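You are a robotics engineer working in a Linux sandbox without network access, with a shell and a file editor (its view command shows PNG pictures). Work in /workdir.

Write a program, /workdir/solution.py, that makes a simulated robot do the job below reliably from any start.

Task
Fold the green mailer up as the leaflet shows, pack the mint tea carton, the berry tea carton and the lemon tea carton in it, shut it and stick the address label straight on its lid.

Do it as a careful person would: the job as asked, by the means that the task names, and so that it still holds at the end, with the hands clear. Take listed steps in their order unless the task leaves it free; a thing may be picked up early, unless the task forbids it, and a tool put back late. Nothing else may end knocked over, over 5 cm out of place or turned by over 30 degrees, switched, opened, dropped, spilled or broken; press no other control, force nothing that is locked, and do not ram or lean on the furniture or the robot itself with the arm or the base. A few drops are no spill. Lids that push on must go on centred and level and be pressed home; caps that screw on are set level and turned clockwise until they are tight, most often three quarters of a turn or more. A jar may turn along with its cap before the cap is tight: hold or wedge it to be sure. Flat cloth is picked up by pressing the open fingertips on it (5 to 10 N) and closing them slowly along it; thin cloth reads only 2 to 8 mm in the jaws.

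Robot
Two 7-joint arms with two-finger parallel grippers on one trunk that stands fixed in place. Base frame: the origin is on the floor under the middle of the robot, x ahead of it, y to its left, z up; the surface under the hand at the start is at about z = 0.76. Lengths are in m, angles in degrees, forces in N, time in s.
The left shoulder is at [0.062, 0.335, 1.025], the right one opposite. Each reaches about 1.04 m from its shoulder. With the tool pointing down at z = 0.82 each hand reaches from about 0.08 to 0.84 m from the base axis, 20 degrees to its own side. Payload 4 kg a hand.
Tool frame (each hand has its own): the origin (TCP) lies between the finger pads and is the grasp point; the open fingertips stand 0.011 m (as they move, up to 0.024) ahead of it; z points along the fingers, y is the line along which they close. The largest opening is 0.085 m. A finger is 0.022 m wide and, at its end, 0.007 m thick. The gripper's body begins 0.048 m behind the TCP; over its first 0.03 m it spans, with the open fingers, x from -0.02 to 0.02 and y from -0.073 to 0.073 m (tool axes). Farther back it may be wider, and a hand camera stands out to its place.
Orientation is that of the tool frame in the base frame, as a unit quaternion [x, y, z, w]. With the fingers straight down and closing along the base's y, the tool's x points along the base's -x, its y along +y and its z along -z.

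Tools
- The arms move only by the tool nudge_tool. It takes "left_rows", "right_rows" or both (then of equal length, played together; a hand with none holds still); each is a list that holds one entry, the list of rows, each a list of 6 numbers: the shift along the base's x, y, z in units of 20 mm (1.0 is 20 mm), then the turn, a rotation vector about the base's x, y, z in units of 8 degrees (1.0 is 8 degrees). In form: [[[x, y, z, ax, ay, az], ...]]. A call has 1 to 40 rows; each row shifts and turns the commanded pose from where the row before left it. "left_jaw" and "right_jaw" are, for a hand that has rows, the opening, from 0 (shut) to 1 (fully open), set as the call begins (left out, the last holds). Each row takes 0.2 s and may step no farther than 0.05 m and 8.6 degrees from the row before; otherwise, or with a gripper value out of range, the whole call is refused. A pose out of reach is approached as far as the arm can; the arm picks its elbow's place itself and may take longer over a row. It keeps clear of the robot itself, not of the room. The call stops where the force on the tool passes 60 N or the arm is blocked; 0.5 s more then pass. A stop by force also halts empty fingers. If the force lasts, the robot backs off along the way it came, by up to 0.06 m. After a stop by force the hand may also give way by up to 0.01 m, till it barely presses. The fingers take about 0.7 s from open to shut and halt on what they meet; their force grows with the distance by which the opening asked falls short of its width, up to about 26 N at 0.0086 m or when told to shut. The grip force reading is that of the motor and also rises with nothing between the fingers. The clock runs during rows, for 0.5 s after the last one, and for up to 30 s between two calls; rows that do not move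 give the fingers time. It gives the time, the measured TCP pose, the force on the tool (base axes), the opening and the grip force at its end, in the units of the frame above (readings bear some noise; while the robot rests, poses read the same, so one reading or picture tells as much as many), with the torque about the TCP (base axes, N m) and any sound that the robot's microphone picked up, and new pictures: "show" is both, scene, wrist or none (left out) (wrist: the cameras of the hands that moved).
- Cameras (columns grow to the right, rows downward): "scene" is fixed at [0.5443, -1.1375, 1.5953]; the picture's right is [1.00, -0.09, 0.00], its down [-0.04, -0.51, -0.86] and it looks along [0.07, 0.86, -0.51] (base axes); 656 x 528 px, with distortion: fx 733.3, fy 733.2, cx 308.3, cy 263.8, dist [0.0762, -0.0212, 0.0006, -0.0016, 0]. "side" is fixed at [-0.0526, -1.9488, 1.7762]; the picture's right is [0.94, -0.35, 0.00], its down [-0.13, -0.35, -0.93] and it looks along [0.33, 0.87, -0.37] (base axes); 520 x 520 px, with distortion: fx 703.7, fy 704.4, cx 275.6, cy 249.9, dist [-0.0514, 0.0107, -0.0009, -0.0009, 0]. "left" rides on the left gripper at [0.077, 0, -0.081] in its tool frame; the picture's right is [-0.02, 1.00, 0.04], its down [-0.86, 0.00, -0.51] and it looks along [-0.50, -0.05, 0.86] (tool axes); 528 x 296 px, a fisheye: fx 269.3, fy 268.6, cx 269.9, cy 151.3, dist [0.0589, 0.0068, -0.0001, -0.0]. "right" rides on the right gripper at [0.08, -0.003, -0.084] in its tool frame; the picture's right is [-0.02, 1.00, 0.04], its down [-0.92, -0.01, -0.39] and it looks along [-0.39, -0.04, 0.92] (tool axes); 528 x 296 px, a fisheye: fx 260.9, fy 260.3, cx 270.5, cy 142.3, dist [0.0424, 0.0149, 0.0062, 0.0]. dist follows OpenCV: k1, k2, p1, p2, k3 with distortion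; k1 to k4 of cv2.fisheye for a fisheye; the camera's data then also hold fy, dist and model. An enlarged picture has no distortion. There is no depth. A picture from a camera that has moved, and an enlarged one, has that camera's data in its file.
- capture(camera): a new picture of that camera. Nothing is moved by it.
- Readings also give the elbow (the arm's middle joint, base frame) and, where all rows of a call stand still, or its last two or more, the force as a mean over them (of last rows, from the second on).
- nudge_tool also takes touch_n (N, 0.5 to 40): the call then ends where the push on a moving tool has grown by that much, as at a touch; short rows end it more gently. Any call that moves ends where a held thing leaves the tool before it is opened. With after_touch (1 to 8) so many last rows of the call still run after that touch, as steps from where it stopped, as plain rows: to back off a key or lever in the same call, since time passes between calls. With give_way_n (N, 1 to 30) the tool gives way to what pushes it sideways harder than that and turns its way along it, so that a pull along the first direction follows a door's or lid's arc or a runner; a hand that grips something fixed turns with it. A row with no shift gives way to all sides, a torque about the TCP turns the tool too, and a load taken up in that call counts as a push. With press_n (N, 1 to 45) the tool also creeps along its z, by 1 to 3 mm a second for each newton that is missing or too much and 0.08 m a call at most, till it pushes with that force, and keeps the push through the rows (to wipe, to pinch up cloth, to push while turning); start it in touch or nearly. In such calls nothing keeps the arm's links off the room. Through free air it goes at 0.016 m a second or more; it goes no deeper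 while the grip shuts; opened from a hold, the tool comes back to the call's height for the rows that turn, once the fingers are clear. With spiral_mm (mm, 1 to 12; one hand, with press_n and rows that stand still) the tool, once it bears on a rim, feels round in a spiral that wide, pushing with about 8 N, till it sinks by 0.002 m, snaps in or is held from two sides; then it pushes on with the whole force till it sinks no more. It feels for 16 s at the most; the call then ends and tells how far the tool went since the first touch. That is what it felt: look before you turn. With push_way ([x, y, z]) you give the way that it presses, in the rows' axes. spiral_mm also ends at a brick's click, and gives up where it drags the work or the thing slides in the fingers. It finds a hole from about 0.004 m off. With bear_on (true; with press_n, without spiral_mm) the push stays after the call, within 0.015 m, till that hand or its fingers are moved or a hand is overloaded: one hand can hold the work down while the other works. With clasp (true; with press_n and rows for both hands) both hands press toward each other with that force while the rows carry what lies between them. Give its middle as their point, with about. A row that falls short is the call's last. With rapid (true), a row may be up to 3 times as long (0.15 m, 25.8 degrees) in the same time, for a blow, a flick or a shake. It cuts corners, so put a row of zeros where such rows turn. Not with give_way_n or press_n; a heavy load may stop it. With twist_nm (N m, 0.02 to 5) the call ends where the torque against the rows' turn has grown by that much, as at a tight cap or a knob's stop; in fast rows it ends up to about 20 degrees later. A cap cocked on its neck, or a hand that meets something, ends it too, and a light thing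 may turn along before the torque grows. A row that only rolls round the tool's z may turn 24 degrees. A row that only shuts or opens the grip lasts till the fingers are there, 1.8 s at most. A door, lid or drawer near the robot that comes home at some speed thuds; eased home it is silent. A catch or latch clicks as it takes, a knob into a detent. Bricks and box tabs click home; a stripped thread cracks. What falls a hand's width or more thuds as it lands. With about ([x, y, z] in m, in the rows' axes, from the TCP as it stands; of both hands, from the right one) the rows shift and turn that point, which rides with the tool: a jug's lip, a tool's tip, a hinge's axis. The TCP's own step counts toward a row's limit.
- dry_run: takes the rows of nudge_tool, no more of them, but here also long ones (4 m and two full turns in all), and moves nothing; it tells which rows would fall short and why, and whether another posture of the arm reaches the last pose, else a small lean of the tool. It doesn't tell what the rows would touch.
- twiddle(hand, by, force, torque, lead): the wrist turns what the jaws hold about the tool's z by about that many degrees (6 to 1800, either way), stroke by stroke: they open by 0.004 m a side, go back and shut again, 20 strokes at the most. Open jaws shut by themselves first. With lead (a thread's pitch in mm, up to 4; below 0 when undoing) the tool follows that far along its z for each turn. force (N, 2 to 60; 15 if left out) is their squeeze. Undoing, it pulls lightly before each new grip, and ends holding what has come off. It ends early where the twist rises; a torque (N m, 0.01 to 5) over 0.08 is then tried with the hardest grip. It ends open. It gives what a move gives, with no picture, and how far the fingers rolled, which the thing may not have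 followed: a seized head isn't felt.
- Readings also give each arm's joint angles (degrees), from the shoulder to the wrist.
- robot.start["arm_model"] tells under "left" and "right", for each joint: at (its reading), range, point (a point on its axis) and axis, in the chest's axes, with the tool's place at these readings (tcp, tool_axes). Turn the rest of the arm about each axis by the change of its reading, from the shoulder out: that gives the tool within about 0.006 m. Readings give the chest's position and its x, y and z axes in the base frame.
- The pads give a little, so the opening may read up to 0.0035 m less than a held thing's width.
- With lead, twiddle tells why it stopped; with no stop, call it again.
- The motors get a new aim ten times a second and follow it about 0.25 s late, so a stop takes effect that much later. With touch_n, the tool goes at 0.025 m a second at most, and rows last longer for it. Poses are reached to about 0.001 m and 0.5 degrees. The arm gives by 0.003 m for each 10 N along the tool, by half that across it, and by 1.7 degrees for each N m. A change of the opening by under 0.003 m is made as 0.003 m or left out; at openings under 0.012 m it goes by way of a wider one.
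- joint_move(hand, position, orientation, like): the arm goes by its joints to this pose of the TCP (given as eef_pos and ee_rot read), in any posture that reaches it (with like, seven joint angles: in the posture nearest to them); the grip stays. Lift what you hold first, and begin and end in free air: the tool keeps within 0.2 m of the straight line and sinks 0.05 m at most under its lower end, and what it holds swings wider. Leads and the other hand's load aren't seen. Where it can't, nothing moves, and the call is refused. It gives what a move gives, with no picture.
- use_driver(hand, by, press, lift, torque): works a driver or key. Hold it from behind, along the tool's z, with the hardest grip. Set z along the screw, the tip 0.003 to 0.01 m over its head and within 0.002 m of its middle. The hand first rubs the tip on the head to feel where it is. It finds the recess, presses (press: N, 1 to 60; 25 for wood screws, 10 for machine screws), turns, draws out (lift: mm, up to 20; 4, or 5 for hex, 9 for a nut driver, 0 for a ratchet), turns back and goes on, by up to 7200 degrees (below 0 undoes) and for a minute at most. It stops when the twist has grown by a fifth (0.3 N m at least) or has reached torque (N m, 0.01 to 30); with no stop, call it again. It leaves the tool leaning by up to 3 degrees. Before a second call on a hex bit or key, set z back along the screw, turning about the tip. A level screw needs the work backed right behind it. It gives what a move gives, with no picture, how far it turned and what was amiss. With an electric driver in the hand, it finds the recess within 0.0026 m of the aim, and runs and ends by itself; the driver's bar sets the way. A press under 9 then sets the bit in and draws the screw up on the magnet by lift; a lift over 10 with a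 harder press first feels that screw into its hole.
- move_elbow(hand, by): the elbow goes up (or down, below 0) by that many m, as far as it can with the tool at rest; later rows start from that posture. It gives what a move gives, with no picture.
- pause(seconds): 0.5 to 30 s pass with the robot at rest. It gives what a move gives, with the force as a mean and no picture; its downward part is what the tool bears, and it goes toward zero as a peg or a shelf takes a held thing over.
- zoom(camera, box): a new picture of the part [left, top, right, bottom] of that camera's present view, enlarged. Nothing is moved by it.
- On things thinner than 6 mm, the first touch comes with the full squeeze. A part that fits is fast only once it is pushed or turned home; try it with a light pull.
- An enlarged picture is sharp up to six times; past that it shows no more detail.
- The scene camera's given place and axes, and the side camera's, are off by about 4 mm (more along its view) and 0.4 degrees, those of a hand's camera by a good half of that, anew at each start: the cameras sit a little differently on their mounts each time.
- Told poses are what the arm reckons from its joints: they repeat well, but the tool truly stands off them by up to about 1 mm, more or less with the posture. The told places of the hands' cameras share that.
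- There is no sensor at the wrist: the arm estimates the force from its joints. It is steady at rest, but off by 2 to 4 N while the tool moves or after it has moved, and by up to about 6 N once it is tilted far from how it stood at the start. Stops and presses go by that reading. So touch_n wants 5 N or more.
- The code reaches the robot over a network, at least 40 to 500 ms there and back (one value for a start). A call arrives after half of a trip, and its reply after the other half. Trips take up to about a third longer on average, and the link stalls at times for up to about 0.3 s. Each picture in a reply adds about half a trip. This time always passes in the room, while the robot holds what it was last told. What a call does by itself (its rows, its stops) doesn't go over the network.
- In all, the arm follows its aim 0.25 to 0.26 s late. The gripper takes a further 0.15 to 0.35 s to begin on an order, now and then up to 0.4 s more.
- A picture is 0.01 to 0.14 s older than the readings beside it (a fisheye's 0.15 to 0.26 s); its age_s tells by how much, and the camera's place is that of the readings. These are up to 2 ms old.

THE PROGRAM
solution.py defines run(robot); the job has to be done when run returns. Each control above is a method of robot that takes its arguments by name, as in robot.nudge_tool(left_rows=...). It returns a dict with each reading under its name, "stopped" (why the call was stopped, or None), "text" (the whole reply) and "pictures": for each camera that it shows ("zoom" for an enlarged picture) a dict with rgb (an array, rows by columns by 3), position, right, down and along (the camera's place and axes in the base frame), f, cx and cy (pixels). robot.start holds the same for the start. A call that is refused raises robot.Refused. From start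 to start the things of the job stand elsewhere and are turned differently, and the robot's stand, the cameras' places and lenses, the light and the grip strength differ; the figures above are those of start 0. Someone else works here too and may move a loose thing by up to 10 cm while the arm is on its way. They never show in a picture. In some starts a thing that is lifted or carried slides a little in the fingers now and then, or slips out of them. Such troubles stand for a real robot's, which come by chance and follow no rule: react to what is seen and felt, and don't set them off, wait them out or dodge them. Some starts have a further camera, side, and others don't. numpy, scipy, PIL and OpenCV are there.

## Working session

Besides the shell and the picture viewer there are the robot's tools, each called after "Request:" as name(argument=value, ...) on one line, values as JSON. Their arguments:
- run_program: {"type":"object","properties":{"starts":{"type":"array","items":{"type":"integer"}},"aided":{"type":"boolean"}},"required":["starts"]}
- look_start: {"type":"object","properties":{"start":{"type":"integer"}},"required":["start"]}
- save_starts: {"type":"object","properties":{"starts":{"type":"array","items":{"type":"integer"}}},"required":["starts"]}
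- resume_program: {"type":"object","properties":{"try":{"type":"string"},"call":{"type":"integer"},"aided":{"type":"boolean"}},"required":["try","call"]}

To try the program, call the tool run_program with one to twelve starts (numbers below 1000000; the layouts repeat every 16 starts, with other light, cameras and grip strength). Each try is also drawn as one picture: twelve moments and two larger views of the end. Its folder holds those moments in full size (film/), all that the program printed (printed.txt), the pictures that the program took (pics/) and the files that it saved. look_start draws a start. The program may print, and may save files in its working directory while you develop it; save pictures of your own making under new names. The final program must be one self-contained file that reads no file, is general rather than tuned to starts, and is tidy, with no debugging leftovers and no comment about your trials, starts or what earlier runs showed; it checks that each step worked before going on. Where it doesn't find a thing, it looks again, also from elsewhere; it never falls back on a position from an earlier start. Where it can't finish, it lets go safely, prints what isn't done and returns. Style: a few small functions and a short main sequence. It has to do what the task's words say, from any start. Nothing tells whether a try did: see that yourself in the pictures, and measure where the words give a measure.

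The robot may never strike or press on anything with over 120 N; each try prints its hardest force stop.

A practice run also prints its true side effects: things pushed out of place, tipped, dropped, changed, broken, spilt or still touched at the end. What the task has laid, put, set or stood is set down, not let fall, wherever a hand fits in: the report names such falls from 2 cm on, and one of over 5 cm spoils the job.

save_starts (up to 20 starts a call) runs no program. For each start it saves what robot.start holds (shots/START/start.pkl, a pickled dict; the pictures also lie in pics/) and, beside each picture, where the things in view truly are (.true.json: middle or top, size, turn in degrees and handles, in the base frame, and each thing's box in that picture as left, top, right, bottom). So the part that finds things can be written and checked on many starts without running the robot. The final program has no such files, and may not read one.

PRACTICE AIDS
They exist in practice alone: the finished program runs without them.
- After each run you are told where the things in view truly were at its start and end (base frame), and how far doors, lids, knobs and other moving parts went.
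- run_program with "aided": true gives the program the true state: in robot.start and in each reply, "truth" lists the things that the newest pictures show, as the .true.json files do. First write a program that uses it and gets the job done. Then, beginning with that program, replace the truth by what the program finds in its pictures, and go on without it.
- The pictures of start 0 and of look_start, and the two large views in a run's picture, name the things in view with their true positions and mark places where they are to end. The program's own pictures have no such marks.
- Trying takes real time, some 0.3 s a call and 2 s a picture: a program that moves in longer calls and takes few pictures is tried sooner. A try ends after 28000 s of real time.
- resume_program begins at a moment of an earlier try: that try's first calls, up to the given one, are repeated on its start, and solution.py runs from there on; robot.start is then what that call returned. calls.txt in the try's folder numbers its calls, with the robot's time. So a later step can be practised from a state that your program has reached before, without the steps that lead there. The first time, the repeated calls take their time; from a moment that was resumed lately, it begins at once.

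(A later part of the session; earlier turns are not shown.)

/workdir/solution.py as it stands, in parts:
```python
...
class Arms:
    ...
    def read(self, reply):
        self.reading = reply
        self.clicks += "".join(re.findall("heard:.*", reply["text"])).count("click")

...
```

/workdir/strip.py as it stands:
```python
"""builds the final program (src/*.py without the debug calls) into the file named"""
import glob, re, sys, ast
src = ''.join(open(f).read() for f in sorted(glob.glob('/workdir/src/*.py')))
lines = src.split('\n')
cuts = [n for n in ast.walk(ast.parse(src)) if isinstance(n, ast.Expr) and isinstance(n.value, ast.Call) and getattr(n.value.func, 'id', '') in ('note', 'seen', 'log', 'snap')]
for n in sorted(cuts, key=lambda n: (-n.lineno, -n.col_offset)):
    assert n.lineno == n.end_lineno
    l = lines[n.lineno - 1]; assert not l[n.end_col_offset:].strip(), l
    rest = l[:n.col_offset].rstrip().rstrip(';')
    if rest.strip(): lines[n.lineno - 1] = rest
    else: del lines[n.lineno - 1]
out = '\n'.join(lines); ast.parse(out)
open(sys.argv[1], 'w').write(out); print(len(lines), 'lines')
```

```bash
cd /workdir && python3 strip.py solution.py && wc -l solution.py && python3 -c "import ast;ast.parse(open('solution.py').read())" && sed -n 1,420p solution.py
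```

```text
1339 lines
1338 solution.py
"""Folds the green mailer, packs the three tea cartons in it, shuts it and sticks the address label on its lid.

Lengths are in mm, angles in degrees, and poses are 4 x 4 matrices. The mailer's frame lies on the table under the middle
of its base, with u to the right and v from the front wall to the back wall. LEFT and RIGHT stand for a hand or a side.
"""
import contextlib
import re

import cv2
import numpy as np
from scipy.spatial.transform import Rotation

LEFT, RIGHT = -1, 1
NAME = {LEFT: "left", RIGHT: "right"}
X, Y, Z = np.eye(3)
TIP, WRIST = 24.0, (0, 0, -309)


# Geometry

def sin(degrees):
    return np.sin(np.radians(degrees))


def cos(degrees):
    return np.cos(np.radians(degrees))


def bearing(vector):
    return np.degrees(np.arctan2(vector[1], vector[0]))


def wrap(degrees, near=0, period=360):
    return (degrees - near + period / 2) % period - period / 2 + near


def unit(vector):
    return np.asarray(vector, float) / np.linalg.norm(vector)


def shift(*offset):
    pose = np.eye(4)
    pose[:3, 3] = np.ravel(offset)
    return pose


def turn(axis, degrees, about=(0, 0, 0)):
    pose = np.eye(4)
    pose[:3, :3] = Rotation.from_rotvec(unit(axis) * np.radians(degrees)).as_matrix()
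    return shift(about) @ pose @ shift(np.negative(about))


def apply(pose, points):
    return np.asarray(points, float) @ pose[:3, :3].T + pose[:3, 3]


def apart(pose, other):
    return np.linalg.norm((pose - other)[:3, 3])


def tool(place, along=-Z, camera=-Y, point=(0, 0, TIP)):
    """The tool pose with its fingers `along`, its camera toward `camera` and its `point` at `place`."""
    z = unit(along)
    x = unit(camera - z * np.dot(camera, z))
    pose = np.eye(4)
    pose[:3, :3] = np.column_stack([x, np.cross(z, x), z])
    return shift(place) @ pose @ shift(np.negative(point))


def fingertip(opening):
    """How far the fingertips stand ahead of the TCP."""
    return np.interp(opening, [0, 30, 51, 70, 85], [24, 23.5, 21, 16, 11])


def leaning(toward, degrees):
    """The direction of the fingers of a hand that leans `toward` a level direction."""
    return -unit(toward) * sin(degrees) - Z * cos(degrees)


def steps(first, last, size):
    return np.linspace(first, last, int(np.ceil(abs(last - first) / size)) + 1)


# Moving the arms

class Unfinished(Exception):
    """A step did not work."""


DOWN = Rotation.from_matrix(tool((0, 0, 0), camera=X)[:3, :3])


def lean_and_heading(pose, near):
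    """Splits a tool's turn into its lean and the heading of its camera, taken within half a turn of `near`."""
    axis = np.cross(-Z, pose[:3, 2])
    lean = axis / (np.linalg.norm(axis) + 1e-9) * np.arccos(np.clip(-pose[2, 2], -1, 1))
    heading = bearing(Rotation.from_rotvec(-lean).apply(pose[:3, 0]))
    return np.r_[lean, np.radians(wrap(heading, near))]


def row(first, last):
    spin = Rotation.from_matrix(last[:3, :3] @ first[:3, :3].T).as_rotvec(degrees=True)
    return np.r_[(last[:3, 3] - first[:3, 3]) / 20, spin / 8]


def advance(pose, step):
    moved = shift(step[:3] * 20) @ pose
    moved[:3, :3] = Rotation.from_rotvec(step[3:] * 8, degrees=True).as_matrix() @ pose[:3, :3]
    return moved


def shoulder(hand):
    return np.array([62, -335 * hand, 1025])


def wrist_reach(hand, pose):
    return np.linalg.norm(apply(pose, WRIST) - shoulder(hand))


def within_reach(hand, pose):
    """Leans a pose toward the shoulder as far as the arm's length demands."""
    inward = shoulder(hand) - pose[:3, 3]
    poses = (turn(np.cross(Z, inward), angle, pose[:3, 3]) @ pose for angle in range(45))
    return next((pose for pose in poses if wrist_reach(hand, pose) < 715), pose)


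class Arms:
    """Both arms, moved along lists of tool poses, and their cameras."""

    def __init__(self, robot):
        self.robot, self.reading, self.clicks = robot, robot.start, 0
        self.aim = {hand: self.pose(hand) for hand in NAME}
        self.holding, self.exits = {hand: False for hand in NAME}, {}
        self.cameras = {hand: Camera() for hand in NAME}

    def read(self, reply):
        self.reading = reply
        self.clicks += "".join(re.findall("heard:.*", reply["text"])).count("click")

    def pose(self, hand):
        pose = shift(np.multiply(self.reading[NAME[hand] + "_eef_pos"], 1000))
        pose[:3, :3] = Rotation.from_quat(self.reading[NAME[hand] + "_ee_rot"]).as_matrix()
        return pose

    def force(self, hand):
        return np.array(self.reading[NAME[hand] + "_contact_force"])

    def opening(self, hand):
        return self.reading[NAME[hand] + "_gripper_width"] * 1000

    def track(self, paths, stride):
        """Splits the paths into steps that are short enough for one row each."""
        track = [self.aim]
        for goals in zip(*paths.values()):
            start = track[-1]
            legs = {hand: row(start[hand], goal) for hand, goal in zip(paths, goals)}
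            count = int(max(max(np.linalg.norm(leg[:3]) * 20 / stride, np.linalg.norm(leg[3:])) for leg in legs.values()) - 1e-6) + 1
            track += [{hand: advance(start[hand], leg * (n + 1) / count) for hand, leg in legs.items()} for n in range(count)]
        return track[1:]

    def move_both(self, paths, stride=30, jaw=None, loaded=False, **options):
        """Follows the paths together and tells whether a touch ended the motion.

        The rows start from the measured pose, or from the last aim where the hand is `loaded` on purpose."""
        if not loaded:
            self.aim.update({hand: self.pose(hand) for hand in paths})
        if jaw is not None:
            options.update({NAME[hand] + "_jaw": float(min(jaw / 85, 1)) for hand in paths})
            self.holding.update(dict.fromkeys(paths, False))
        track = self.track(paths, stride)
        while track:
            legs = list(zip([self.aim] + track, track[:40]))
            rows = {NAME[hand] + "_rows": [[row(a[hand], b[hand]).tolist() for a, b in legs]] for hand in paths}
            self.read(self.robot.nudge_tool(**rows, **options))
            stop = self.reading["stopped"]
            self.aim.update({hand: self.pose(hand) for hand in paths} if stop or "press_n" in options else legs[-1][1])
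            if stop and "left the tool" in stop:
                if any(self.holding[hand] for hand in paths):
                    self.holding.update(dict.fromkeys(paths, False))
                    raise Unfinished("something slipped out of the fingers")
            elif stop and "touch_n" in options:
                return True
            elif stop or "out of reach" in self.reading["text"] and any(apart(self.aim[hand], self.pose(hand)) > 30 for hand in paths):
                raise Unfinished("a hand could not get where it had to")
            done = int(re.search(r"in row (\d+)", self.reading["text"])[1]) if stop else 40
            track = self.track({hand: [poses[hand] for poses in track[done:]] for hand in paths}, stride)
        return False

    def move(self, hand, path, **options):
        return self.move_both({hand: path}, **options)

    def route(self, hand, goal, height, count=9):
        """The way to a pose: up to `height`, across while the wrist turns within its range, and down."""
        start = self.pose(hand)
        wound = bearing(start[:3, 3] - shoulder(hand)) + hand * self.reading[NAME[hand] + "_joint angles"][6]
        ends = [np.r_[lean_and_heading(pose, near), pose[:2, 3], max(pose[2, 3], height)] for pose, near in ((start, wound), (goal, 35 * hand))]
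        path = []
        for state in np.linspace(*ends, count):
            path.append(shift(state[4:]))
            path[-1][:3, :3] = (Rotation.from_rotvec(state[:3]) * Rotation.from_rotvec(state[3] * Z) * DOWN).as_matrix()
        return [within_reach(hand, pose) for pose in path] + [goal]

    def travel(self, goals, height, **options):
        self.move_both({hand: self.route(hand, goal, height) for hand, goal in goals.items()}, **options)

    def settle(self, hand, pose):
        """Brings the arm at this pose back into its usual posture, from which it drifts whenever the wrist turns."""
        name, azimuth = NAME[hand], bearing(apply(pose, WRIST) - shoulder(hand))
        like = [hand * azimuth - 16, 25, -30, 85, 0, 75, hand * wrap(bearing(pose[:, 0]) - azimuth) - 12]
        position, orientation = (pose[:3, 3] / 1000).tolist(), Rotation.from_matrix(pose[:3, :3]).as_quat().tolist()
        if any(np.abs(np.subtract(self.reading[name + "_joint angles"], like)) > (90, 90, 12, 90, 60, 70, 90)):
            with contextlib.suppress(self.robot.Refused):
                self.read(self.robot.joint_move(hand=name, position=position, orientation=orientation, like=like))

    def spread_elbows(self):
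        """Lowers both elbows outward, so that they stay apart when the hands work close together."""
        for name in NAME.values():
            with contextlib.suppress(self.robot.Refused):
                self.read(self.robot.move_elbow(hand=name, by=1.19 - self.reading[name + "_elbow"][2]))

    def grip(self, hand, opening):
        self.move(hand, [self.aim[hand]], jaw=opening, loaded=True)
        self.holding[hand] = self.opening(hand) > opening + 0.2 and self.reading[NAME[hand] + "_grasp_force"] > 3
        return self.opening(hand)

    def wait(self, seconds):
        self.read(self.robot.pause(seconds=seconds))

    def look(self, *hands):
        self.wait(0.5)
        return [View(self.robot.capture(camera=NAME[hand])["pictures"][NAME[hand]], self.cameras[hand]) for hand in hands]


# The shapes of the things

FRONT, BACK, LID, TUCK = (np.array([0, v, 1.5]) for v in (-54, 54, 122, 226.7))
HUB, WORK_X = np.array([0, 40, 0]), 520
LABEL_PLACE = shift(20, 2, 70)
CARTON, CARTON_PANEL, LABEL = (81, 49, 17), (71, 40, 0), (50, 70, 0)


def mirrored(half):
    return half + [(-u, v) for u, v in half[::-1]]


def blank():
    """The mailer's panels as they lie flat: name -> (parent, point on the crease, its axis, outline)."""
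    panels = {
        "base": (None, None, None, mirrored([(88.2, -54), (88.2, 54)])),
        "front": ("base", FRONT, -X, mirrored([(0, -111.5), (7, -114.5), (10, -121.5), (86.3, -121.5), (86.3, -54)])),
        "back": ("base", BACK, X, mirrored([(86.3, 54), (86.3, 122)])),
        "lid": ("back", LID, X, mirrored([(78, 122), (78, 226.7)])),
        "tuck": ("lid", TUCK, X, mirrored([(72.7, 226.7), (72.7, 268), (69.8, 279), (61.7, 287), (50.7, 290)])),
    }
    sides = {
        "front ear": ("front", 84.8, [(84.8, -57), (135, -57), (135, -104.5), (110, -118), (84.8, -120)]),
        "back ear": ("back", 84.8, [(84.8, 57), (135, 57), (135, 104.5), (110, 118), (84.8, 120)]),
        "outer": ("base", 88.2, [(88.2, -55.5), (156.3, -55.5), (156.3, 55.5), (88.2, 55.5)]),
        "top": ("outer", 156.3, [(156.3, -52), (163, -52), (163, 52), (156.3, 52)]),
        "inner": ("top", 163, [(163, -51.5), (229, -48.3), (229, 48.3), (163, 51.5)]),
        "wing": ("lid", 76.6, [(76.6, 125), (95, 130), (108, 137), (120, 148), (136, 169), (136, 199.5), (76.6, 221)]),
    }
    for side in NAME:
        for name, (parent, crease, outline) in sides.items():
            parent = parent if parent in panels else (parent, side)
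            panels[name, side] = (parent, (side * crease, 0, 1.5), -side * Y, [(side * u, v) for u, v in outline])
    return panels


PANELS = blank()
LOOSE = ["front", "back", "lid", "tuck"] + [(name, side) for name in ("outer", "wing") for side in NAME]


def panel_poses(angles):
    poses = {}
    for name, (parent, crease, axis, _) in PANELS.items():
        poses[name] = poses[parent] @ turn(axis, angles.get(name, 0), crease) if parent else np.eye(4)
    return poses


# Seeing

def channels(rgb):
    return np.moveaxis(rgb, -1, 0)


def green(rgb):
    r, g, b = channels(rgb)
    return (g > 1.12 * r + 2) & (g > 1.02 * b)


def dark(rgb):
    light = rgb.max(axis=2)
    return light < 0.42 * np.percentile(light, 75)


def unprinted(image):
    return cv2.morphologyEx(image, cv2.MORPH_CLOSE, np.ones((7, 7)))


def white(rgb):
    least = unprinted(rgb.min(axis=2))
    return least > 0.58 * np.percentile(least, 97)


def whitest(tint):
    """The test for what is whiter than the table; `tint` tells how much colour counts against brightness."""
    def test(rgb):
        whiteness = unprinted(rgb.min(axis=2) - tint * np.ptp(rgb, axis=2))
        return whiteness > np.percentile(whiteness, (70, 99.7)) @ (0.6, 0.4)
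    return test


def tinted(hue, leeway, saturation):
    def test(rgb):
        hues, saturations, _ = channels(cv2.cvtColor(rgb, cv2.COLOR_RGB2HSV))
        return (np.abs(wrap(hues - hue)) < leeway) & (saturations > saturation)
    return test


def framed(colour):
    """The test for a pale panel with that colour around it, as on the top of a tea carton."""
    def panels(rgb):
        frame, least, votes = colour(rgb), rgb.min(axis=2), np.zeros(rgb.shape[:2], np.float32)
        for level in np.percentile(least, 99) * np.arange(0.2, 0.96, 0.075):
            for blob in cv2.findContours(np.uint8(least > level), cv2.RETR_LIST, cv2.CHAIN_APPROX_SIMPLE)[0]:
                if 150 < -cv2.contourArea(blob, True) < 20000:
                    inner = paint([cv2.convexHull(blob)], frame.shape)
                    ring = cv2.dilate(inner, np.ones((7, 7))) > inner
                    if least[inner > 0].mean() > 1.15 * least[ring].mean():
                        votes += inner * max(0, frame[ring].mean() - 0.4) ** 2
        return votes > 0.5 * cv2.dilate(votes, np.ones((31, 31)))
    return panels


def richest(*weights):
    """The test for what is richest in a colour, as the bare underside of a tea carton is."""
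    def test(rgb):
        share = cv2.GaussianBlur(rgb @ np.float32(weights) / (rgb.sum(axis=2) + 30), (0, 0), 1)
        return share > np.percentile(share, (85, 99.5)).mean()
    return test


CARTONS = {"mint": framed(tinted(170, 52, 0.1)), "berry": framed(tinted(302, 62, 0.09)), "lemon": framed(tinted(48, 20, 0.29))}
UNDERSIDES = {"mint": richest(-1, 0.2, 0.8), "berry": richest(1, -2, 1), "lemon": richest(1, 1, -2)}


class Camera:
    """What is learnt about a hand's camera: the error of its given place (mm) and turn (degrees), and its colour cast."""

    def __init__(self):
        self.error, self.gains = np.zeros(6), np.ones(3, np.float32)


class View:
    """One picture of a hand's camera."""

    def __init__(self, picture, camera):
        self.picture, self.camera = picture, camera
        self.raw = cv2.GaussianBlur(picture["rgb"].astype(np.float32), (0, 0), 0.7)
        self.given = shift(np.multiply(picture["position"], 1000))
        self.given[:3, :3] = np.column_stack([picture[axis] for axis in ("right", "down", "along")])

    @property
    def rgb(self):
        return self.raw * self.camera.gains

    @property
    def pose(self):
        error = shift(self.camera.error[:3])
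        error[:3, :3] = Rotation.from_rotvec(self.camera.error[3:], degrees=True).as_matrix()
        return self.given @ error

    def pixels(self, points):
        x, y, z = np.moveaxis(apply(np.linalg.inv(self.pose), points), -1, 0)
        radius = np.hypot(x, y) + 1e-9
        angle = np.minimum(np.arctan2(radius, z), 1.6)
        scale = angle * np.polyval([*self.picture["dist"][::-1], 1], angle ** 2) / radius
        return np.stack([self.picture["f"] * scale * x + self.picture["cx"], self.picture["fy"] * scale * y + self.picture["cy"]], -1)

    def cast(self, points, height):
        """Where the lines of sight through the points meet a level plane."""
        eye = self.pose[:3, 3]
        return eye + (points - eye) * (eye[2] - height) / np.maximum(eye[2] - points[:, 2:], 30)


def sample(image, pixels, outside=np.nan):
    return cv2.remap(image.astype(np.float32), pixels.astype(np.float32), None, cv2.INTER_LINEAR, borderValue=(outside,) * 3)


def level_grid(middle, reach, cell):
    """Points on a level plane; columns run along x and rows along y."""
    line = np.arange(-reach, reach + 1, cell)
    x, y = np.meshgrid(line, line)
    return np.dstack([x, y, 0 * x]) + middle


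def paint(outlines, shape):
    image = np.zeros(shape[:2], np.uint8)
    for outline in outlines:
        cv2.fillPoly(image, [np.round(outline * 16).astype(np.int32)], 1, shift=4)
    return image.astype(np.float32)


def beads(corners, spacing=6):
    """Points along a closed outline."""
    corners = np.asarray(corners, float)
    edges = zip(corners, np.roll(corners, -1, axis=0))
    return np.vstack([np.linspace(a, b, int(np.linalg.norm(b - a) / spacing) + 1, endpoint=False) for a, b in edges])


OUTLINES = {name: beads([(u, v, 1.5) for u, v in panel[3]]) for name, panel in PANELS.items()}


def mailer_faces(pose, angles=None):
    return [apply(pose @ panel, OUTLINES[name]) for name, panel in panel_poses(angles or {}).items()]


def search(views, colour, faces, guess, turns, reach, cell=4):
    """The best rough match of a shape, shifted by up to `reach` and turned by any of `turns` from a guess."""
```

Request:
run_program(starts=[30002,30007,30009,30011,30013,30014,30015,30005,30006,30008])

```text
start 30002: the program ran to its end; ended at 1034 s after 437 calls; force stops 0; side effects: none; picture: runs/077_start30002/film.png
truly, at the start (base frame, m): green mailer middle [0.609, 0.132, 0.761], turned -104.0 degrees; mint tea carton middle [0.607, 0.449, 0.776], turned 102.0 degrees; green mailer inside top [0.613, 0.131, 0.763], turned -104.0 degrees; berry tea carton middle [0.689, 0.449, 0.776], turned 100.0 degrees; lemon tea carton middle [0.524, 0.422, 0.776], turned -74.0 degrees; address label middle [0.565, -0.19, 0.835], turned -93.0 degrees; tea carton board middle [0.601, 0.439, 0.764], turned 103.0 degrees; green mailer right front ear middle [0.498, 0.048, 0.761], turned to -0.0 degrees (shut 90.0, open 0.0); green mailer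 left front ear middle [0.552, 0.259, 0.761], turned to -0.0 degrees (shut 90.0, open 0.0); green mailer left inner wall middle [0.658, 0.322, 0.761], turned to 0.0 degrees (shut 90.0, open 0.0); green mailer right wall top middle [0.569, -0.023, 0.761], turned to 0.0 degrees (shut 90.0, open 0.0); green mailer right inner wall middle [0.56, -0.059, 0.761], turned to 0.0 degrees (shut 90.0, open 0.0); green mailer left wall top middle [0.648, 0.287, 0.761], turned to 0.0 degrees (shut 90.0, open 0.0); green mailer right outer wall middle [0.579, 0.013, 0.761], turned to -0.0 degrees (shut 90.0, open 0.0); green mailer front wall middle [0.524, 0.153, 0.761], turned to 0.0 degrees (shut 90.0, open 0.0); green mailer left outer wall middle [0.639, 0.25, 0.761], turned to -0.0 degrees (shut 90.0, open 0.0)
truly, at the end (base frame, m): green mailer middle [0.575, 0.004, 0.761], turned -91.0 degrees; mint tea carton middle [0.582, 0.003, 0.771], turned 0.0 degrees; green mailer inside top [0.579, 0.004, 0.763], turned -91.0 degrees; berry tea carton middle [0.58, 0.004, 0.787], turned 0.0 degrees; lemon tea carton middle [0.575, 0.004, 0.803], turned 180.0 degrees; address label middle [0.576, -0.015, 0.829], turned -94.0 degrees; green mailer right wall top middle [0.574, -0.081, 0.829], turned to 85.6 degrees (shut 90.0, open 0.0); green mailer left wall top middle [0.576, 0.089, 0.83], turned to 84.4 degrees (shut 90.0, open 0.0); green mailer right lid wing middle [0.576, -0.074, 0.802], turned to 88.3 degrees (shut 90.0, open 0.0); label feeder middle [0.613, -0.192, 0.797], turned -93.0 degrees; green mailer right outer wall middle [0.574, -0.085, 0.795], turned to 89.6 degrees (shut 90.0, open 0.0); green mailer left lid wing middle [0.578, 0.081, 0.802], turned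 to 89.1 degrees (shut 90.0, open 0.0); green mailer left outer wall middle [0.576, 0.092, 0.795], turned to 89.6 degrees (shut 90.0, open 0.0); green mailer right inner wall middle [0.574, -0.078, 0.796], turned to 94.6 degrees (shut 90.0, open 0.0); green mailer right front ear middle [0.544, -0.081, 0.794], turned to 89.5 degrees (shut 90.0, open 0.0); green mailer left front ear middle [0.546, 0.089, 0.794], turned to 89.5 degrees (shut 90.0, open 0.0)
truly, parts that move: green mailer right front ear turns from 90 (shut) to 0 (open) degrees: -0 at the start, -16.6 to 150.2 on the way, 89.5 at the end; green mailer left front ear turns from 90 (shut) to 0 (open) degrees: -0 at the start, -16.6 to 150.2 on the way, 89.5 at the end; green mailer left inner wall turns from 90 (shut) to 0 (open) degrees: 0 at the start, 0 to 102.1 on the way, 95 at the end; green mailer right wall top turns from 90 (shut) to 0 (open) degrees: 0 at the start, 0 to 98 on the way, 85.6 at the end; green mailer right inner wall turns from 90 (shut) to 0 (open) degrees: 0 at the start, 0 to 100.5 on the way, 94.6 at the end; green mailer left wall top turns from 90 (shut) to 0 (open) degrees: 0 at the start, 0 to 95.3 on the way, 84.4 at the end; green mailer right outer wall turns from 90 (shut) to 0 (open) degrees: -0 at the start, -0 to 89.7 on the way, 89.6 at the end; green mailer front wall turns from 90 (shut) to 0 (open) degrees: 0 at the start, 0 to 142.5 on the way, 89.3 at the end
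The mailer is folded, packed, shut and labelled.

start 30007: the program ran to its end; ended at 960 s after 424 calls; force stops 0; side effects: none; picture: runs/077_start30007/film.png
truly, at the start (base frame, m): green mailer middle [0.474, 0.017, 0.753], turned -82.0 degrees; mint tea carton middle [0.5, 0.342, 0.768], turned 167.0 degrees; green mailer inside top [0.478, 0.017, 0.755], turned -82.0 degrees; berry tea carton middle [0.405, 0.372, 0.768], turned 99.0 degrees; lemon tea carton middle [0.583, 0.36, 0.768], turned 84.0 degrees; address label middle [0.474, -0.358, 0.827], turned -99.0 degrees; tea carton board middle [0.494, 0.364, 0.756], turned -85.0 degrees; green mailer left inner wall middle [0.447, 0.212, 0.753], turned to 0.0 degrees (shut 90.0, open 0.0); green mailer front wall middle [0.388, 0.005, 0.753], turned to 0.0 degrees (shut 90.0, open 0.0); green mailer right front ear middle [0.404, -0.103, 0.753], turned to -0.0 degrees (shut 90.0, open 0.0); green mailer left wall top middle [0.452, 0.175, 0.753], turned to 0.0 degrees (shut 90.0, open 0.0); water jug middle [0.575, 0.565, 0.857], turned 149.0 degrees; green mailer right outer wall middle [0.491, -0.105, 0.753], turned to -0.0 degrees (shut 90.0, open 0.0); green mailer left outer wall middle [0.458, 0.138, 0.753], turned to -0.0 degrees (shut 90.0, open 0.0); green mailer right wall top middle [0.496, -0.142, 0.753], turned to 0.0 degrees (shut 90.0, open 0.0); green mailer left back ear middle [0.545, 0.137, 0.753], turned to 0.0 degrees (shut 90.0, open 0.0)
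truly, at the end (base frame, m): green mailer middle [0.575, 0.002, 0.753], turned -91.0 degrees; mint tea carton middle [0.584, 0.0, 0.763], turned 0.0 degrees; green mailer inside top [0.579, 0.002, 0.755], turned -91.0 degrees; berry tea carton middle [0.581, 0.0, 0.78], turned -1.0 degrees; lemon tea carton middle [0.582, 0.0, 0.796], turned -1.0 degrees; address label middle [0.576, -0.017, 0.821], turned -92.0 degrees; green mailer right wall top middle [0.574, -0.083, 0.822], turned to 85.0 degrees (shut 90.0, open 0.0); green mailer left wall top middle [0.576, 0.087, 0.822], turned to 83.7 degrees (shut 90.0, open 0.0); green mailer right lid wing middle [0.575, -0.076, 0.794], turned to 88.1 degrees (shut 90.0, open 0.0); green mailer right outer wall middle [0.574, -0.087, 0.788], turned to 89.7 degrees (shut 90.0, open 0.0); green mailer left lid wing middle [0.577, 0.079, 0.794], turned to 89.1 degrees (shut 90.0, open 0.0); green mailer left outer wall middle [0.576, 0.09, 0.788], turned to 89.6 degrees (shut 90.0, open 0.0); green mailer right inner wall middle [0.574, -0.08, 0.789], turned to 95.4 degrees (shut 90.0, open 0.0); green mailer right front ear middle [0.543, -0.083, 0.786], turned to 89.5 degrees (shut 90.0, open 0.0); green mailer left front ear middle [0.545, 0.087, 0.786], turned to 89.5 degrees (shut 90.0, open 0.0); green mailer left inner wall middle [0.576, 0.083, 0.789], turned to 95.7 degrees (shut 90.0, open 0.0)
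truly, parts that move: green mailer left inner wall turns from 90 (shut) to 0 (open) degrees: 0 at the start, 0 to 109.5 on the way, 95.7 at the end; green mailer front wall turns from 90 (shut) to 0 (open) degrees: 0 at the start, 0 to 143.3 on the way, 89.3 at the end; green mailer right front ear turns from 90 (shut) to 0 (open) degrees: -0 at the start, -18.7 to 151 on the way, 89.5 at the end; green mailer left wall top turns from 90 (shut) to 0 (open) degrees: 0 at the start, 0 to 96.6 on the way, 83.7 at the end; green mailer right outer wall turns from 90 (shut) to 0 (open) degrees: -0 at the start, -0 to 89.9 on the way, 89.7 at the end; green mailer left outer wall turns from 90 (shut) to 0 (open) degrees: -0 at the start, -0 to 90.3 on the way, 89.6 at the end; green mailer right wall top turns from 90 (shut) to 0 (open) degrees: 0 at the start, 0 to 98.1 on the way, 85 at the end; green mailer left back ear turns from 90 (shut) to 0 (open) degrees: 0 at the start, -0.9 to 153.3 on the way, 89.5 at the end
The mailer is folded, packed, shut and labelled.

start 30009: the program ran to its end; ended at 1045 s after 448 calls; force stops 0; side effects: none; picture: runs/077_start30009/film.png
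truly, at the start (base frame, m): green mailer middle [0.594, 0.012, 0.754], turned 30.0 degrees; mint tea carton middle [0.478, 0.366, 0.768], turned 85.0 degrees; green mailer inside top [0.592, 0.015, 0.755], turned 30.0 degrees; berry tea carton middle [0.545, 0.351, 0.768], turned 82.0 degrees; lemon tea carton middle [0.643, 0.338, 0.768], turned -81.0 degrees; address label middle [0.528, -0.276, 0.828], turned -93.0 degrees; green mailer left inner wall middle [0.424, -0.087, 0.754], turned to 0.0 degrees (shut 90.0, open 0.0); green mailer left wall top middle [0.456, -0.069, 0.754], turned to 0.0 degrees (shut 90.0, open 0.0); green mailer left outer wall middle [0.488, -0.05, 0.754], turned to -0.0 degrees (shut 90.0, open 0.0); green mailer tuck flap middle [0.464, 0.234, 0.754], turned to 0.0 degrees (shut 90.0, open 0.0); green mailer left front ear middle [0.544, -0.118, 0.754], turned to -0.0 degrees (shut 90.0, open 0.0); tea carton board middle [0.561, 0.352, 0.756], turned -99.0 degrees; green mailer left back ear middle [0.456, 0.032, 0.754], turned to 0.0 degrees (shut 90.0, open 0.0); green mailer lid middle [0.506, 0.163, 0.754], turned to -0.0 degrees (shut 90.0, open 0.0); label feeder middle [0.576, -0.278, 0.79], turned -93.0 degrees; green mailer right lid wing middle [0.594, 0.214, 0.754], turned to 0.0 degrees (shut 90.0, open 0.0)
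truly, at the end (base frame, m): green mailer middle [0.575, 0.003, 0.754], turned -91.0 degrees; mint tea carton middle [0.583, 0.002, 0.763], turned 0.0 degrees; green mailer inside top [0.579, 0.002, 0.755], turned -91.0 degrees; berry tea carton middle [0.58, 0.001, 0.779], turned 0.0 degrees; lemon tea carton middle [0.578, 0.001, 0.795], turned 178.0 degrees; address label middle [0.575, -0.015, 0.821], turned -94.0 degrees; green mailer right wall top middle [0.574, -0.083, 0.822], turned to 84.4 degrees (shut 90.0, open 0.0); green mailer left wall top middle [0.576, 0.088, 0.822], turned to 82.5 degrees (shut 90.0, open 0.0); green mailer right lid wing middle [0.576, -0.075, 0.795], turned to 88.1 degrees (shut 90.0, open 0.0); green mailer right outer wall middle [0.574, -0.086, 0.788], turned to 89.7 degrees (shut 90.0, open 0.0); green mailer left lid wing middle [0.578, 0.08, 0.795], turned to 89.1 degrees (shut 90.0, open 0.0); green mailer right inner wall middle [0.574, -0.079, 0.789], turned to 95.9 degrees (shut 90.0, open 0.0); green mailer left outer wall middle [0.577, 0.091, 0.788], turned to 89.6 degrees (shut 90.0, open 0.0); green mailer right front ear middle [0.544, -0.082, 0.787], turned to 89.5 degrees (shut 90.0, open 0.0); green mailer left front ear middle [0.546, 0.088, 0.787], turned to 89.5 degrees (shut 90.0, open 0.0); green mailer left inner wall middle [0.576, 0.084, 0.789], turned to 96.8 degrees (shut 90.0, open 0.0)
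truly, parts that move: green mailer left inner wall turns from 90 (shut) to 0 (open) degrees: 0 at the start, 0 to 102.1 on the way, 96.8 at the end; green mailer left wall top turns from 90 (shut) to 0 (open) degrees: 0 at the start, 0 to 94.8 on the way, 82.5 at the end; green mailer left outer wall turns from 90 (shut) to 0 (open) degrees: -0 at the start, -0 to 90.3 on the way, 89.6 at the end; green mailer tuck flap turns from 90 (shut) to 0 (open) degrees: 0 at the start, 0 to 107.2 on the way, 88.1 at the end; green mailer left front ear turns from 90 (shut) to 0 (open) degrees: -0 at the start, -15.6 to 150.2 on the way, 89.5 at the end; green mailer left back ear turns from 90 (shut) to 0 (open) degrees: 0 at the start, -0.9 to 153.5 on the way, 89.5 at the end; green mailer lid turns from 90 (shut) to 0 (open) degrees: -0 at the start, -48.4 to 91.5 on the way, 91.5 at the end; green mailer right lid wing turns from 90 (shut) to 0 (open) degrees: 0 at the start, -0.9 to 91.2 on the way, 88.1 at the end
The mailer is folded, packed, shut and labelled.

start 30011: the program ran to its end; ended at 1016 s after 416 calls; force stops 0; side effects: none; picture: runs/077_start30011/film.png
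truly, at the start (base frame, m): green mailer middle [0.439, 0.116, 0.763], turned -120.0 degrees; mint tea carton middle [0.347, 0.399, 0.777], turned 78.0 degrees; green mailer inside top [0.442, 0.114, 0.764], turned -120.0 degrees; berry tea carton middle [0.422, 0.415, 0.777], turned 97.0 degrees; lemon tea carton middle [0.489, 0.436, 0.777], turned 95.0 degrees; address label middle [0.388, -0.254, 0.836], turned -92.0 degrees; water jug middle [0.654, 0.652, 0.866], turned 157.0 degrees; green mailer right wall top middle [0.358, -0.022, 0.763], turned to 0.0 degrees (shut 90.0, open 0.0); green mailer right outer wall middle [0.377, 0.011, 0.763], turned to -0.0 degrees (shut 90.0, open 0.0); tea carton board middle [0.422, 0.415, 0.765], turned -83.0 degrees; green mailer right inner wall middle [0.339, -0.053, 0.763], turned to 0.0 degrees (shut 90.0, open 0.0); milk jug middle [0.71, 0.418, 0.811], turned 147.0 degrees; green mailer right back ear middle [0.459, -0.021, 0.763], turned to 0.0 degrees (shut 90.0, open 0.0); green mailer right front ear middle [0.309, 0.066, 0.763], turned to -0.0 degrees (shut 90.0, open 0.0); green mailer back wall middle [0.515, 0.072, 0.763], turned to -0.0 degrees (shut 90.0, open 0.0); green mailer right lid wing middle [0.538, -0.06, 0.763], turned to 0.0 degrees (shut 90.0, open 0.0)
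truly, at the end (base frame, m): green mailer middle [0.577, 0.002, 0.763], turned -91.0 degrees; mint tea carton middle [0.583, 0.001, 0.772], turned -2.0 degrees; green mailer inside top [0.581, 0.002, 0.764], turned -91.0 degrees; berry tea carton middle [0.582, 0.001, 0.788], turned -2.0 degrees; lemon tea carton middle [0.577, 0.002, 0.804], turned -3.0 degrees; address label middle [0.577, -0.018, 0.83], turned -92.0 degrees; green mailer right wall top middle [0.576, -0.083, 0.831], turned to 84.8 degrees (shut 90.0, open 0.0); green mailer left wall top middle [0.578, 0.087, 0.831], turned to 82.2 degrees (shut 90.0, open 0.0); green mailer right lid wing middle [0.577, -0.076, 0.803], turned to 88.1 degrees (shut 90.0, open 0.0); green mailer right outer wall middle [0.576, -0.087, 0.797], turned to 89.7 degrees (shut 90.0, open 0.0); green mailer left lid wing middle [0.58, 0.079, 0.803], turned to 89.1 degrees (shut 90.0, open 0.0); green mailer left outer wall middle [0.578, 0.09, 0.797], turned to 89.6 degrees (shut 90.0, open 0.0); green mailer right inner wall middle [0.576, -0.08, 0.798], turned to 95.6 degrees (shut 90.0, open 0.0); green mailer right front ear middle [0.545, -0.083, 0.795], turned to 89.5 degrees (shut 90.0, open 0.0); green mailer left front ear middle [0.547, 0.087, 0.795], turned to 89.5 degrees (shut 90.0, open 0.0); green mailer left inner wall middle [0.578, 0.083, 0.798], turned to 97.2 degrees (shut 90.0, open 0.0)
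truly, parts that move: green mailer right wall top turns from 90 (shut) to 0 (open) degrees: 0 at the start, 0 to 98 on the way, 84.8 at the end; green mailer right outer wall turns from 90 (shut) to 0 (open) degrees: -0 at the start, -0 to 89.7 on the way, 89.7 at the end; green mailer right inner wall turns from 90 (shut) to 0 (open) degrees: 0 at the start, 0 to 100 on the way, 95.6 at the end; green mailer right back ear turns from 90 (shut) to 0 (open) degrees: 0 at the start, -7.3 to 152.9 on the way, 89.5 at the end; green mailer right front ear turns from 90 (shut) to 0 (open) degrees: -0 at the start, -14.5 to 151.1 on the way, 89.5 at the end; green mailer back wall turns from 90 (shut) to 0 (open) degrees: -0 at the start, -0.7 to 138.5 on the way, 91.1 at the end; green mailer right lid wing turns from 90 (shut) to 0 (open) degrees: 0 at the start, -1.3 to 92.1 on the way, 88.1 at the end; green mailer left back ear turns from 90 (shut) to 0 (open) degrees: 0 at the start, -0.9 to 152.7 on the way, 89.5 at the end
The mailer is folded, packed, shut and labelled.

start 30013: the program ran to its end; ended at 1120 s after 423 calls; force stops 0; side effects: none; picture: runs/077_start30013/film.png
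truly, at the start (base frame, m): green mailer middle [0.501, 0.053, 0.753], turned -137.0 degrees; mint tea carton middle [0.571, 0.385, 0.768], turned -148.0 degrees; green mailer inside top [0.503, 0.05, 0.754], turned -137.0 degrees; berry tea carton middle [0.478, 0.403, 0.768], turned -99.0 degrees; lemon tea carton middle [0.404, 0.407, 0.768], turned -129.0 degrees; address label middle [0.494, -0.385, 0.827], turned -51.0 degrees; green mailer right wall top middle [0.383, -0.055, 0.753], turned to 0.0 degrees (shut 90.0, open 0.0); green mailer right outer wall middle [0.411, -0.03, 0.753], turned to -0.0 degrees (shut 90.0, open 0.0); green mailer right inner wall middle [0.356, -0.08, 0.753], turned to 0.0 degrees (shut 90.0, open 0.0); green mailer right front ear middle [0.362, 0.043, 0.753], turned to -0.0 degrees (shut 90.0, open 0.0); green mailer right back ear middle [0.479, -0.084, 0.753], turned to 0.0 degrees (shut 90.0, open 0.0); tea carton board middle [0.486, 0.392, 0.756], turned -95.0 degrees; green mailer front wall middle [0.441, 0.118, 0.753], turned to 0.0 degrees (shut 90.0, open 0.0); green mailer back wall middle [0.56, -0.012, 0.753], turned to -0.0 degrees (shut 90.0, open 0.0); green mailer right lid wing middle [0.544, -0.144, 0.753], turned to 0.0 degrees (shut 90.0, open 0.0); green mailer left front ear middle [0.522, 0.191, 0.753], turned to -0.0 degrees (shut 90.0, open 0.0)
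truly, at the end (base frame, m): green mailer middle [0.578, 0.002, 0.753], turned -91.0 degrees; mint tea carton middle [0.586, 0.003, 0.763], turned 178.0 degrees; green mailer inside top [0.582, 0.002, 0.754], turned -91.0 degrees; berry tea carton middle [0.585, 0.003, 0.78], turned 177.0 degrees; lemon tea carton middle [0.582, 0.004, 0.797], turned 178.0 degrees; address label middle [0.579, -0.018, 0.82], turned -91.0 degrees; green mailer right wall top middle [0.577, -0.083, 0.821], turned to 84.2 degrees (shut 90.0, open 0.0); green mailer left wall top middle [0.579, 0.087, 0.821], turned to 82.1 degrees (shut 90.0, open 0.0); green mailer right lid wing middle [0.579, -0.076, 0.793], turned to 88.1 degrees (shut 90.0, open 0.0); green mailer left lid wing middle [0.581, 0.079, 0.794], turned to 89.1 degrees (shut 90.0, open 0.0); green mailer left outer wall middle [0.58, 0.09, 0.787], turned to 89.6 degrees (shut 90.0, open 0.0); green mailer right outer wall middle [0.577, -0.087, 0.787], turned to 89.7 degrees (shut 90.0, open 0.0); green mailer left front ear middle [0.549, 0.087, 0.786], turned to 89.5 degrees (shut 90.0, open 0.0); green mailer right inner wall middle [0.577, -0.08, 0.788], turned to 96.1 degrees (shut 90.0, open 0.0); green mailer left inner wall middle [0.579, 0.083, 0.788], turned to 97.2 degrees (shut 90.0, open 0.0); green mailer right front ear middle [0.546, -0.083, 0.786], turned to 89.5 degrees (shut 90.0, open 0.0)
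truly, parts that move: green mailer right wall top turns from 90 (shut) to 0 (open) degrees: 0 at the start, 0 to 98 on the way, 84.2 at the end; green mailer right outer wall turns from 90 (shut) to 0 (open) degrees: -0 at the start, -0 to 89.7 on the way, 89.7 at the end; green mailer right inner wall turns from 90 (shut) to 0 (open) degrees: 0 at the start, 0 to 99.7 on the way, 96.1 at the end; green mailer right front ear turns from 90 (shut) to 0 (open) degrees: -0 at the start, -16.9 to 150.7 on the way, 89.5 at the end; green mailer right back ear turns from 90 (shut) to 0 (open) degrees: 0 at the start, -5.7 to 152.6 on the way, 89.5 at the end; green mailer front wall turns from 90 (shut) to 0 (open) degrees: 0 at the start, 0 to 142.6 on the way, 89.3 at the end; green mailer back wall turns from 90 (shut) to 0 (open) degrees: -0 at the start, -0 to 137.6 on the way, 91 at the end; green mailer right lid wing turns from 90 (shut) to 0 (open) degrees: 0 at the start, -2 to 92.3 on the way, 88.1 at the end
The mailer is folded, packed, shut and labelled.

start 30014: the program ran to its end; ended at 948 s after 419 calls; force stops 0; side effects: none; picture: runs/077_start30014/film.png
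truly, at the start (base frame, m): green mailer middle [0.503, 0.05, 0.755], turned -107.0 degrees; mint tea carton middle [0.406, 0.409, 0.771], turned 162.0 degrees; green mailer inside top [0.507, 0.049, 0.757], turned -107.0 degrees; berry tea carton middle [0.387, 0.33, 0.771], turned 136.0 degrees; lemon tea carton middle [0.428, 0.482, 0.771], turned -15.0 degrees; address label middle [0.43, -0.241, 0.829], turned -102.0 degrees; green mailer right front ear middle [0.388, -0.029, 0.755], turned to -0.0 degrees (shut 90.0, open 0.0); water jug middle [0.568, 0.615, 0.859], turned 120.0 degrees; green mailer front wall middle [0.419, 0.076, 0.755], turned to 0.0 degrees (shut 90.0, open 0.0); tea carton board middle [0.408, 0.402, 0.758], turned 158.0 degrees; green mailer right outer wall middle [0.467, -0.067, 0.755], turned to -0.0 degrees (shut 90.0, open 0.0); green mailer right wall top middle [0.456, -0.103, 0.755], turned to 0.0 degrees (shut 90.0, open 0.0); green mailer right inner wall middle [0.445, -0.138, 0.755], turned to 0.0 degrees (shut 90.0, open 0.0); green mailer left inner wall middle [0.561, 0.238, 0.755], turned to 0.0 degrees (shut 90.0, open 0.0); green mailer right back ear middle [0.554, -0.08, 0.755], turned to 0.0 degrees (shut 90.0, open 0.0); milk jug middle [0.731, 0.418, 0.804], turned -175.0 degrees
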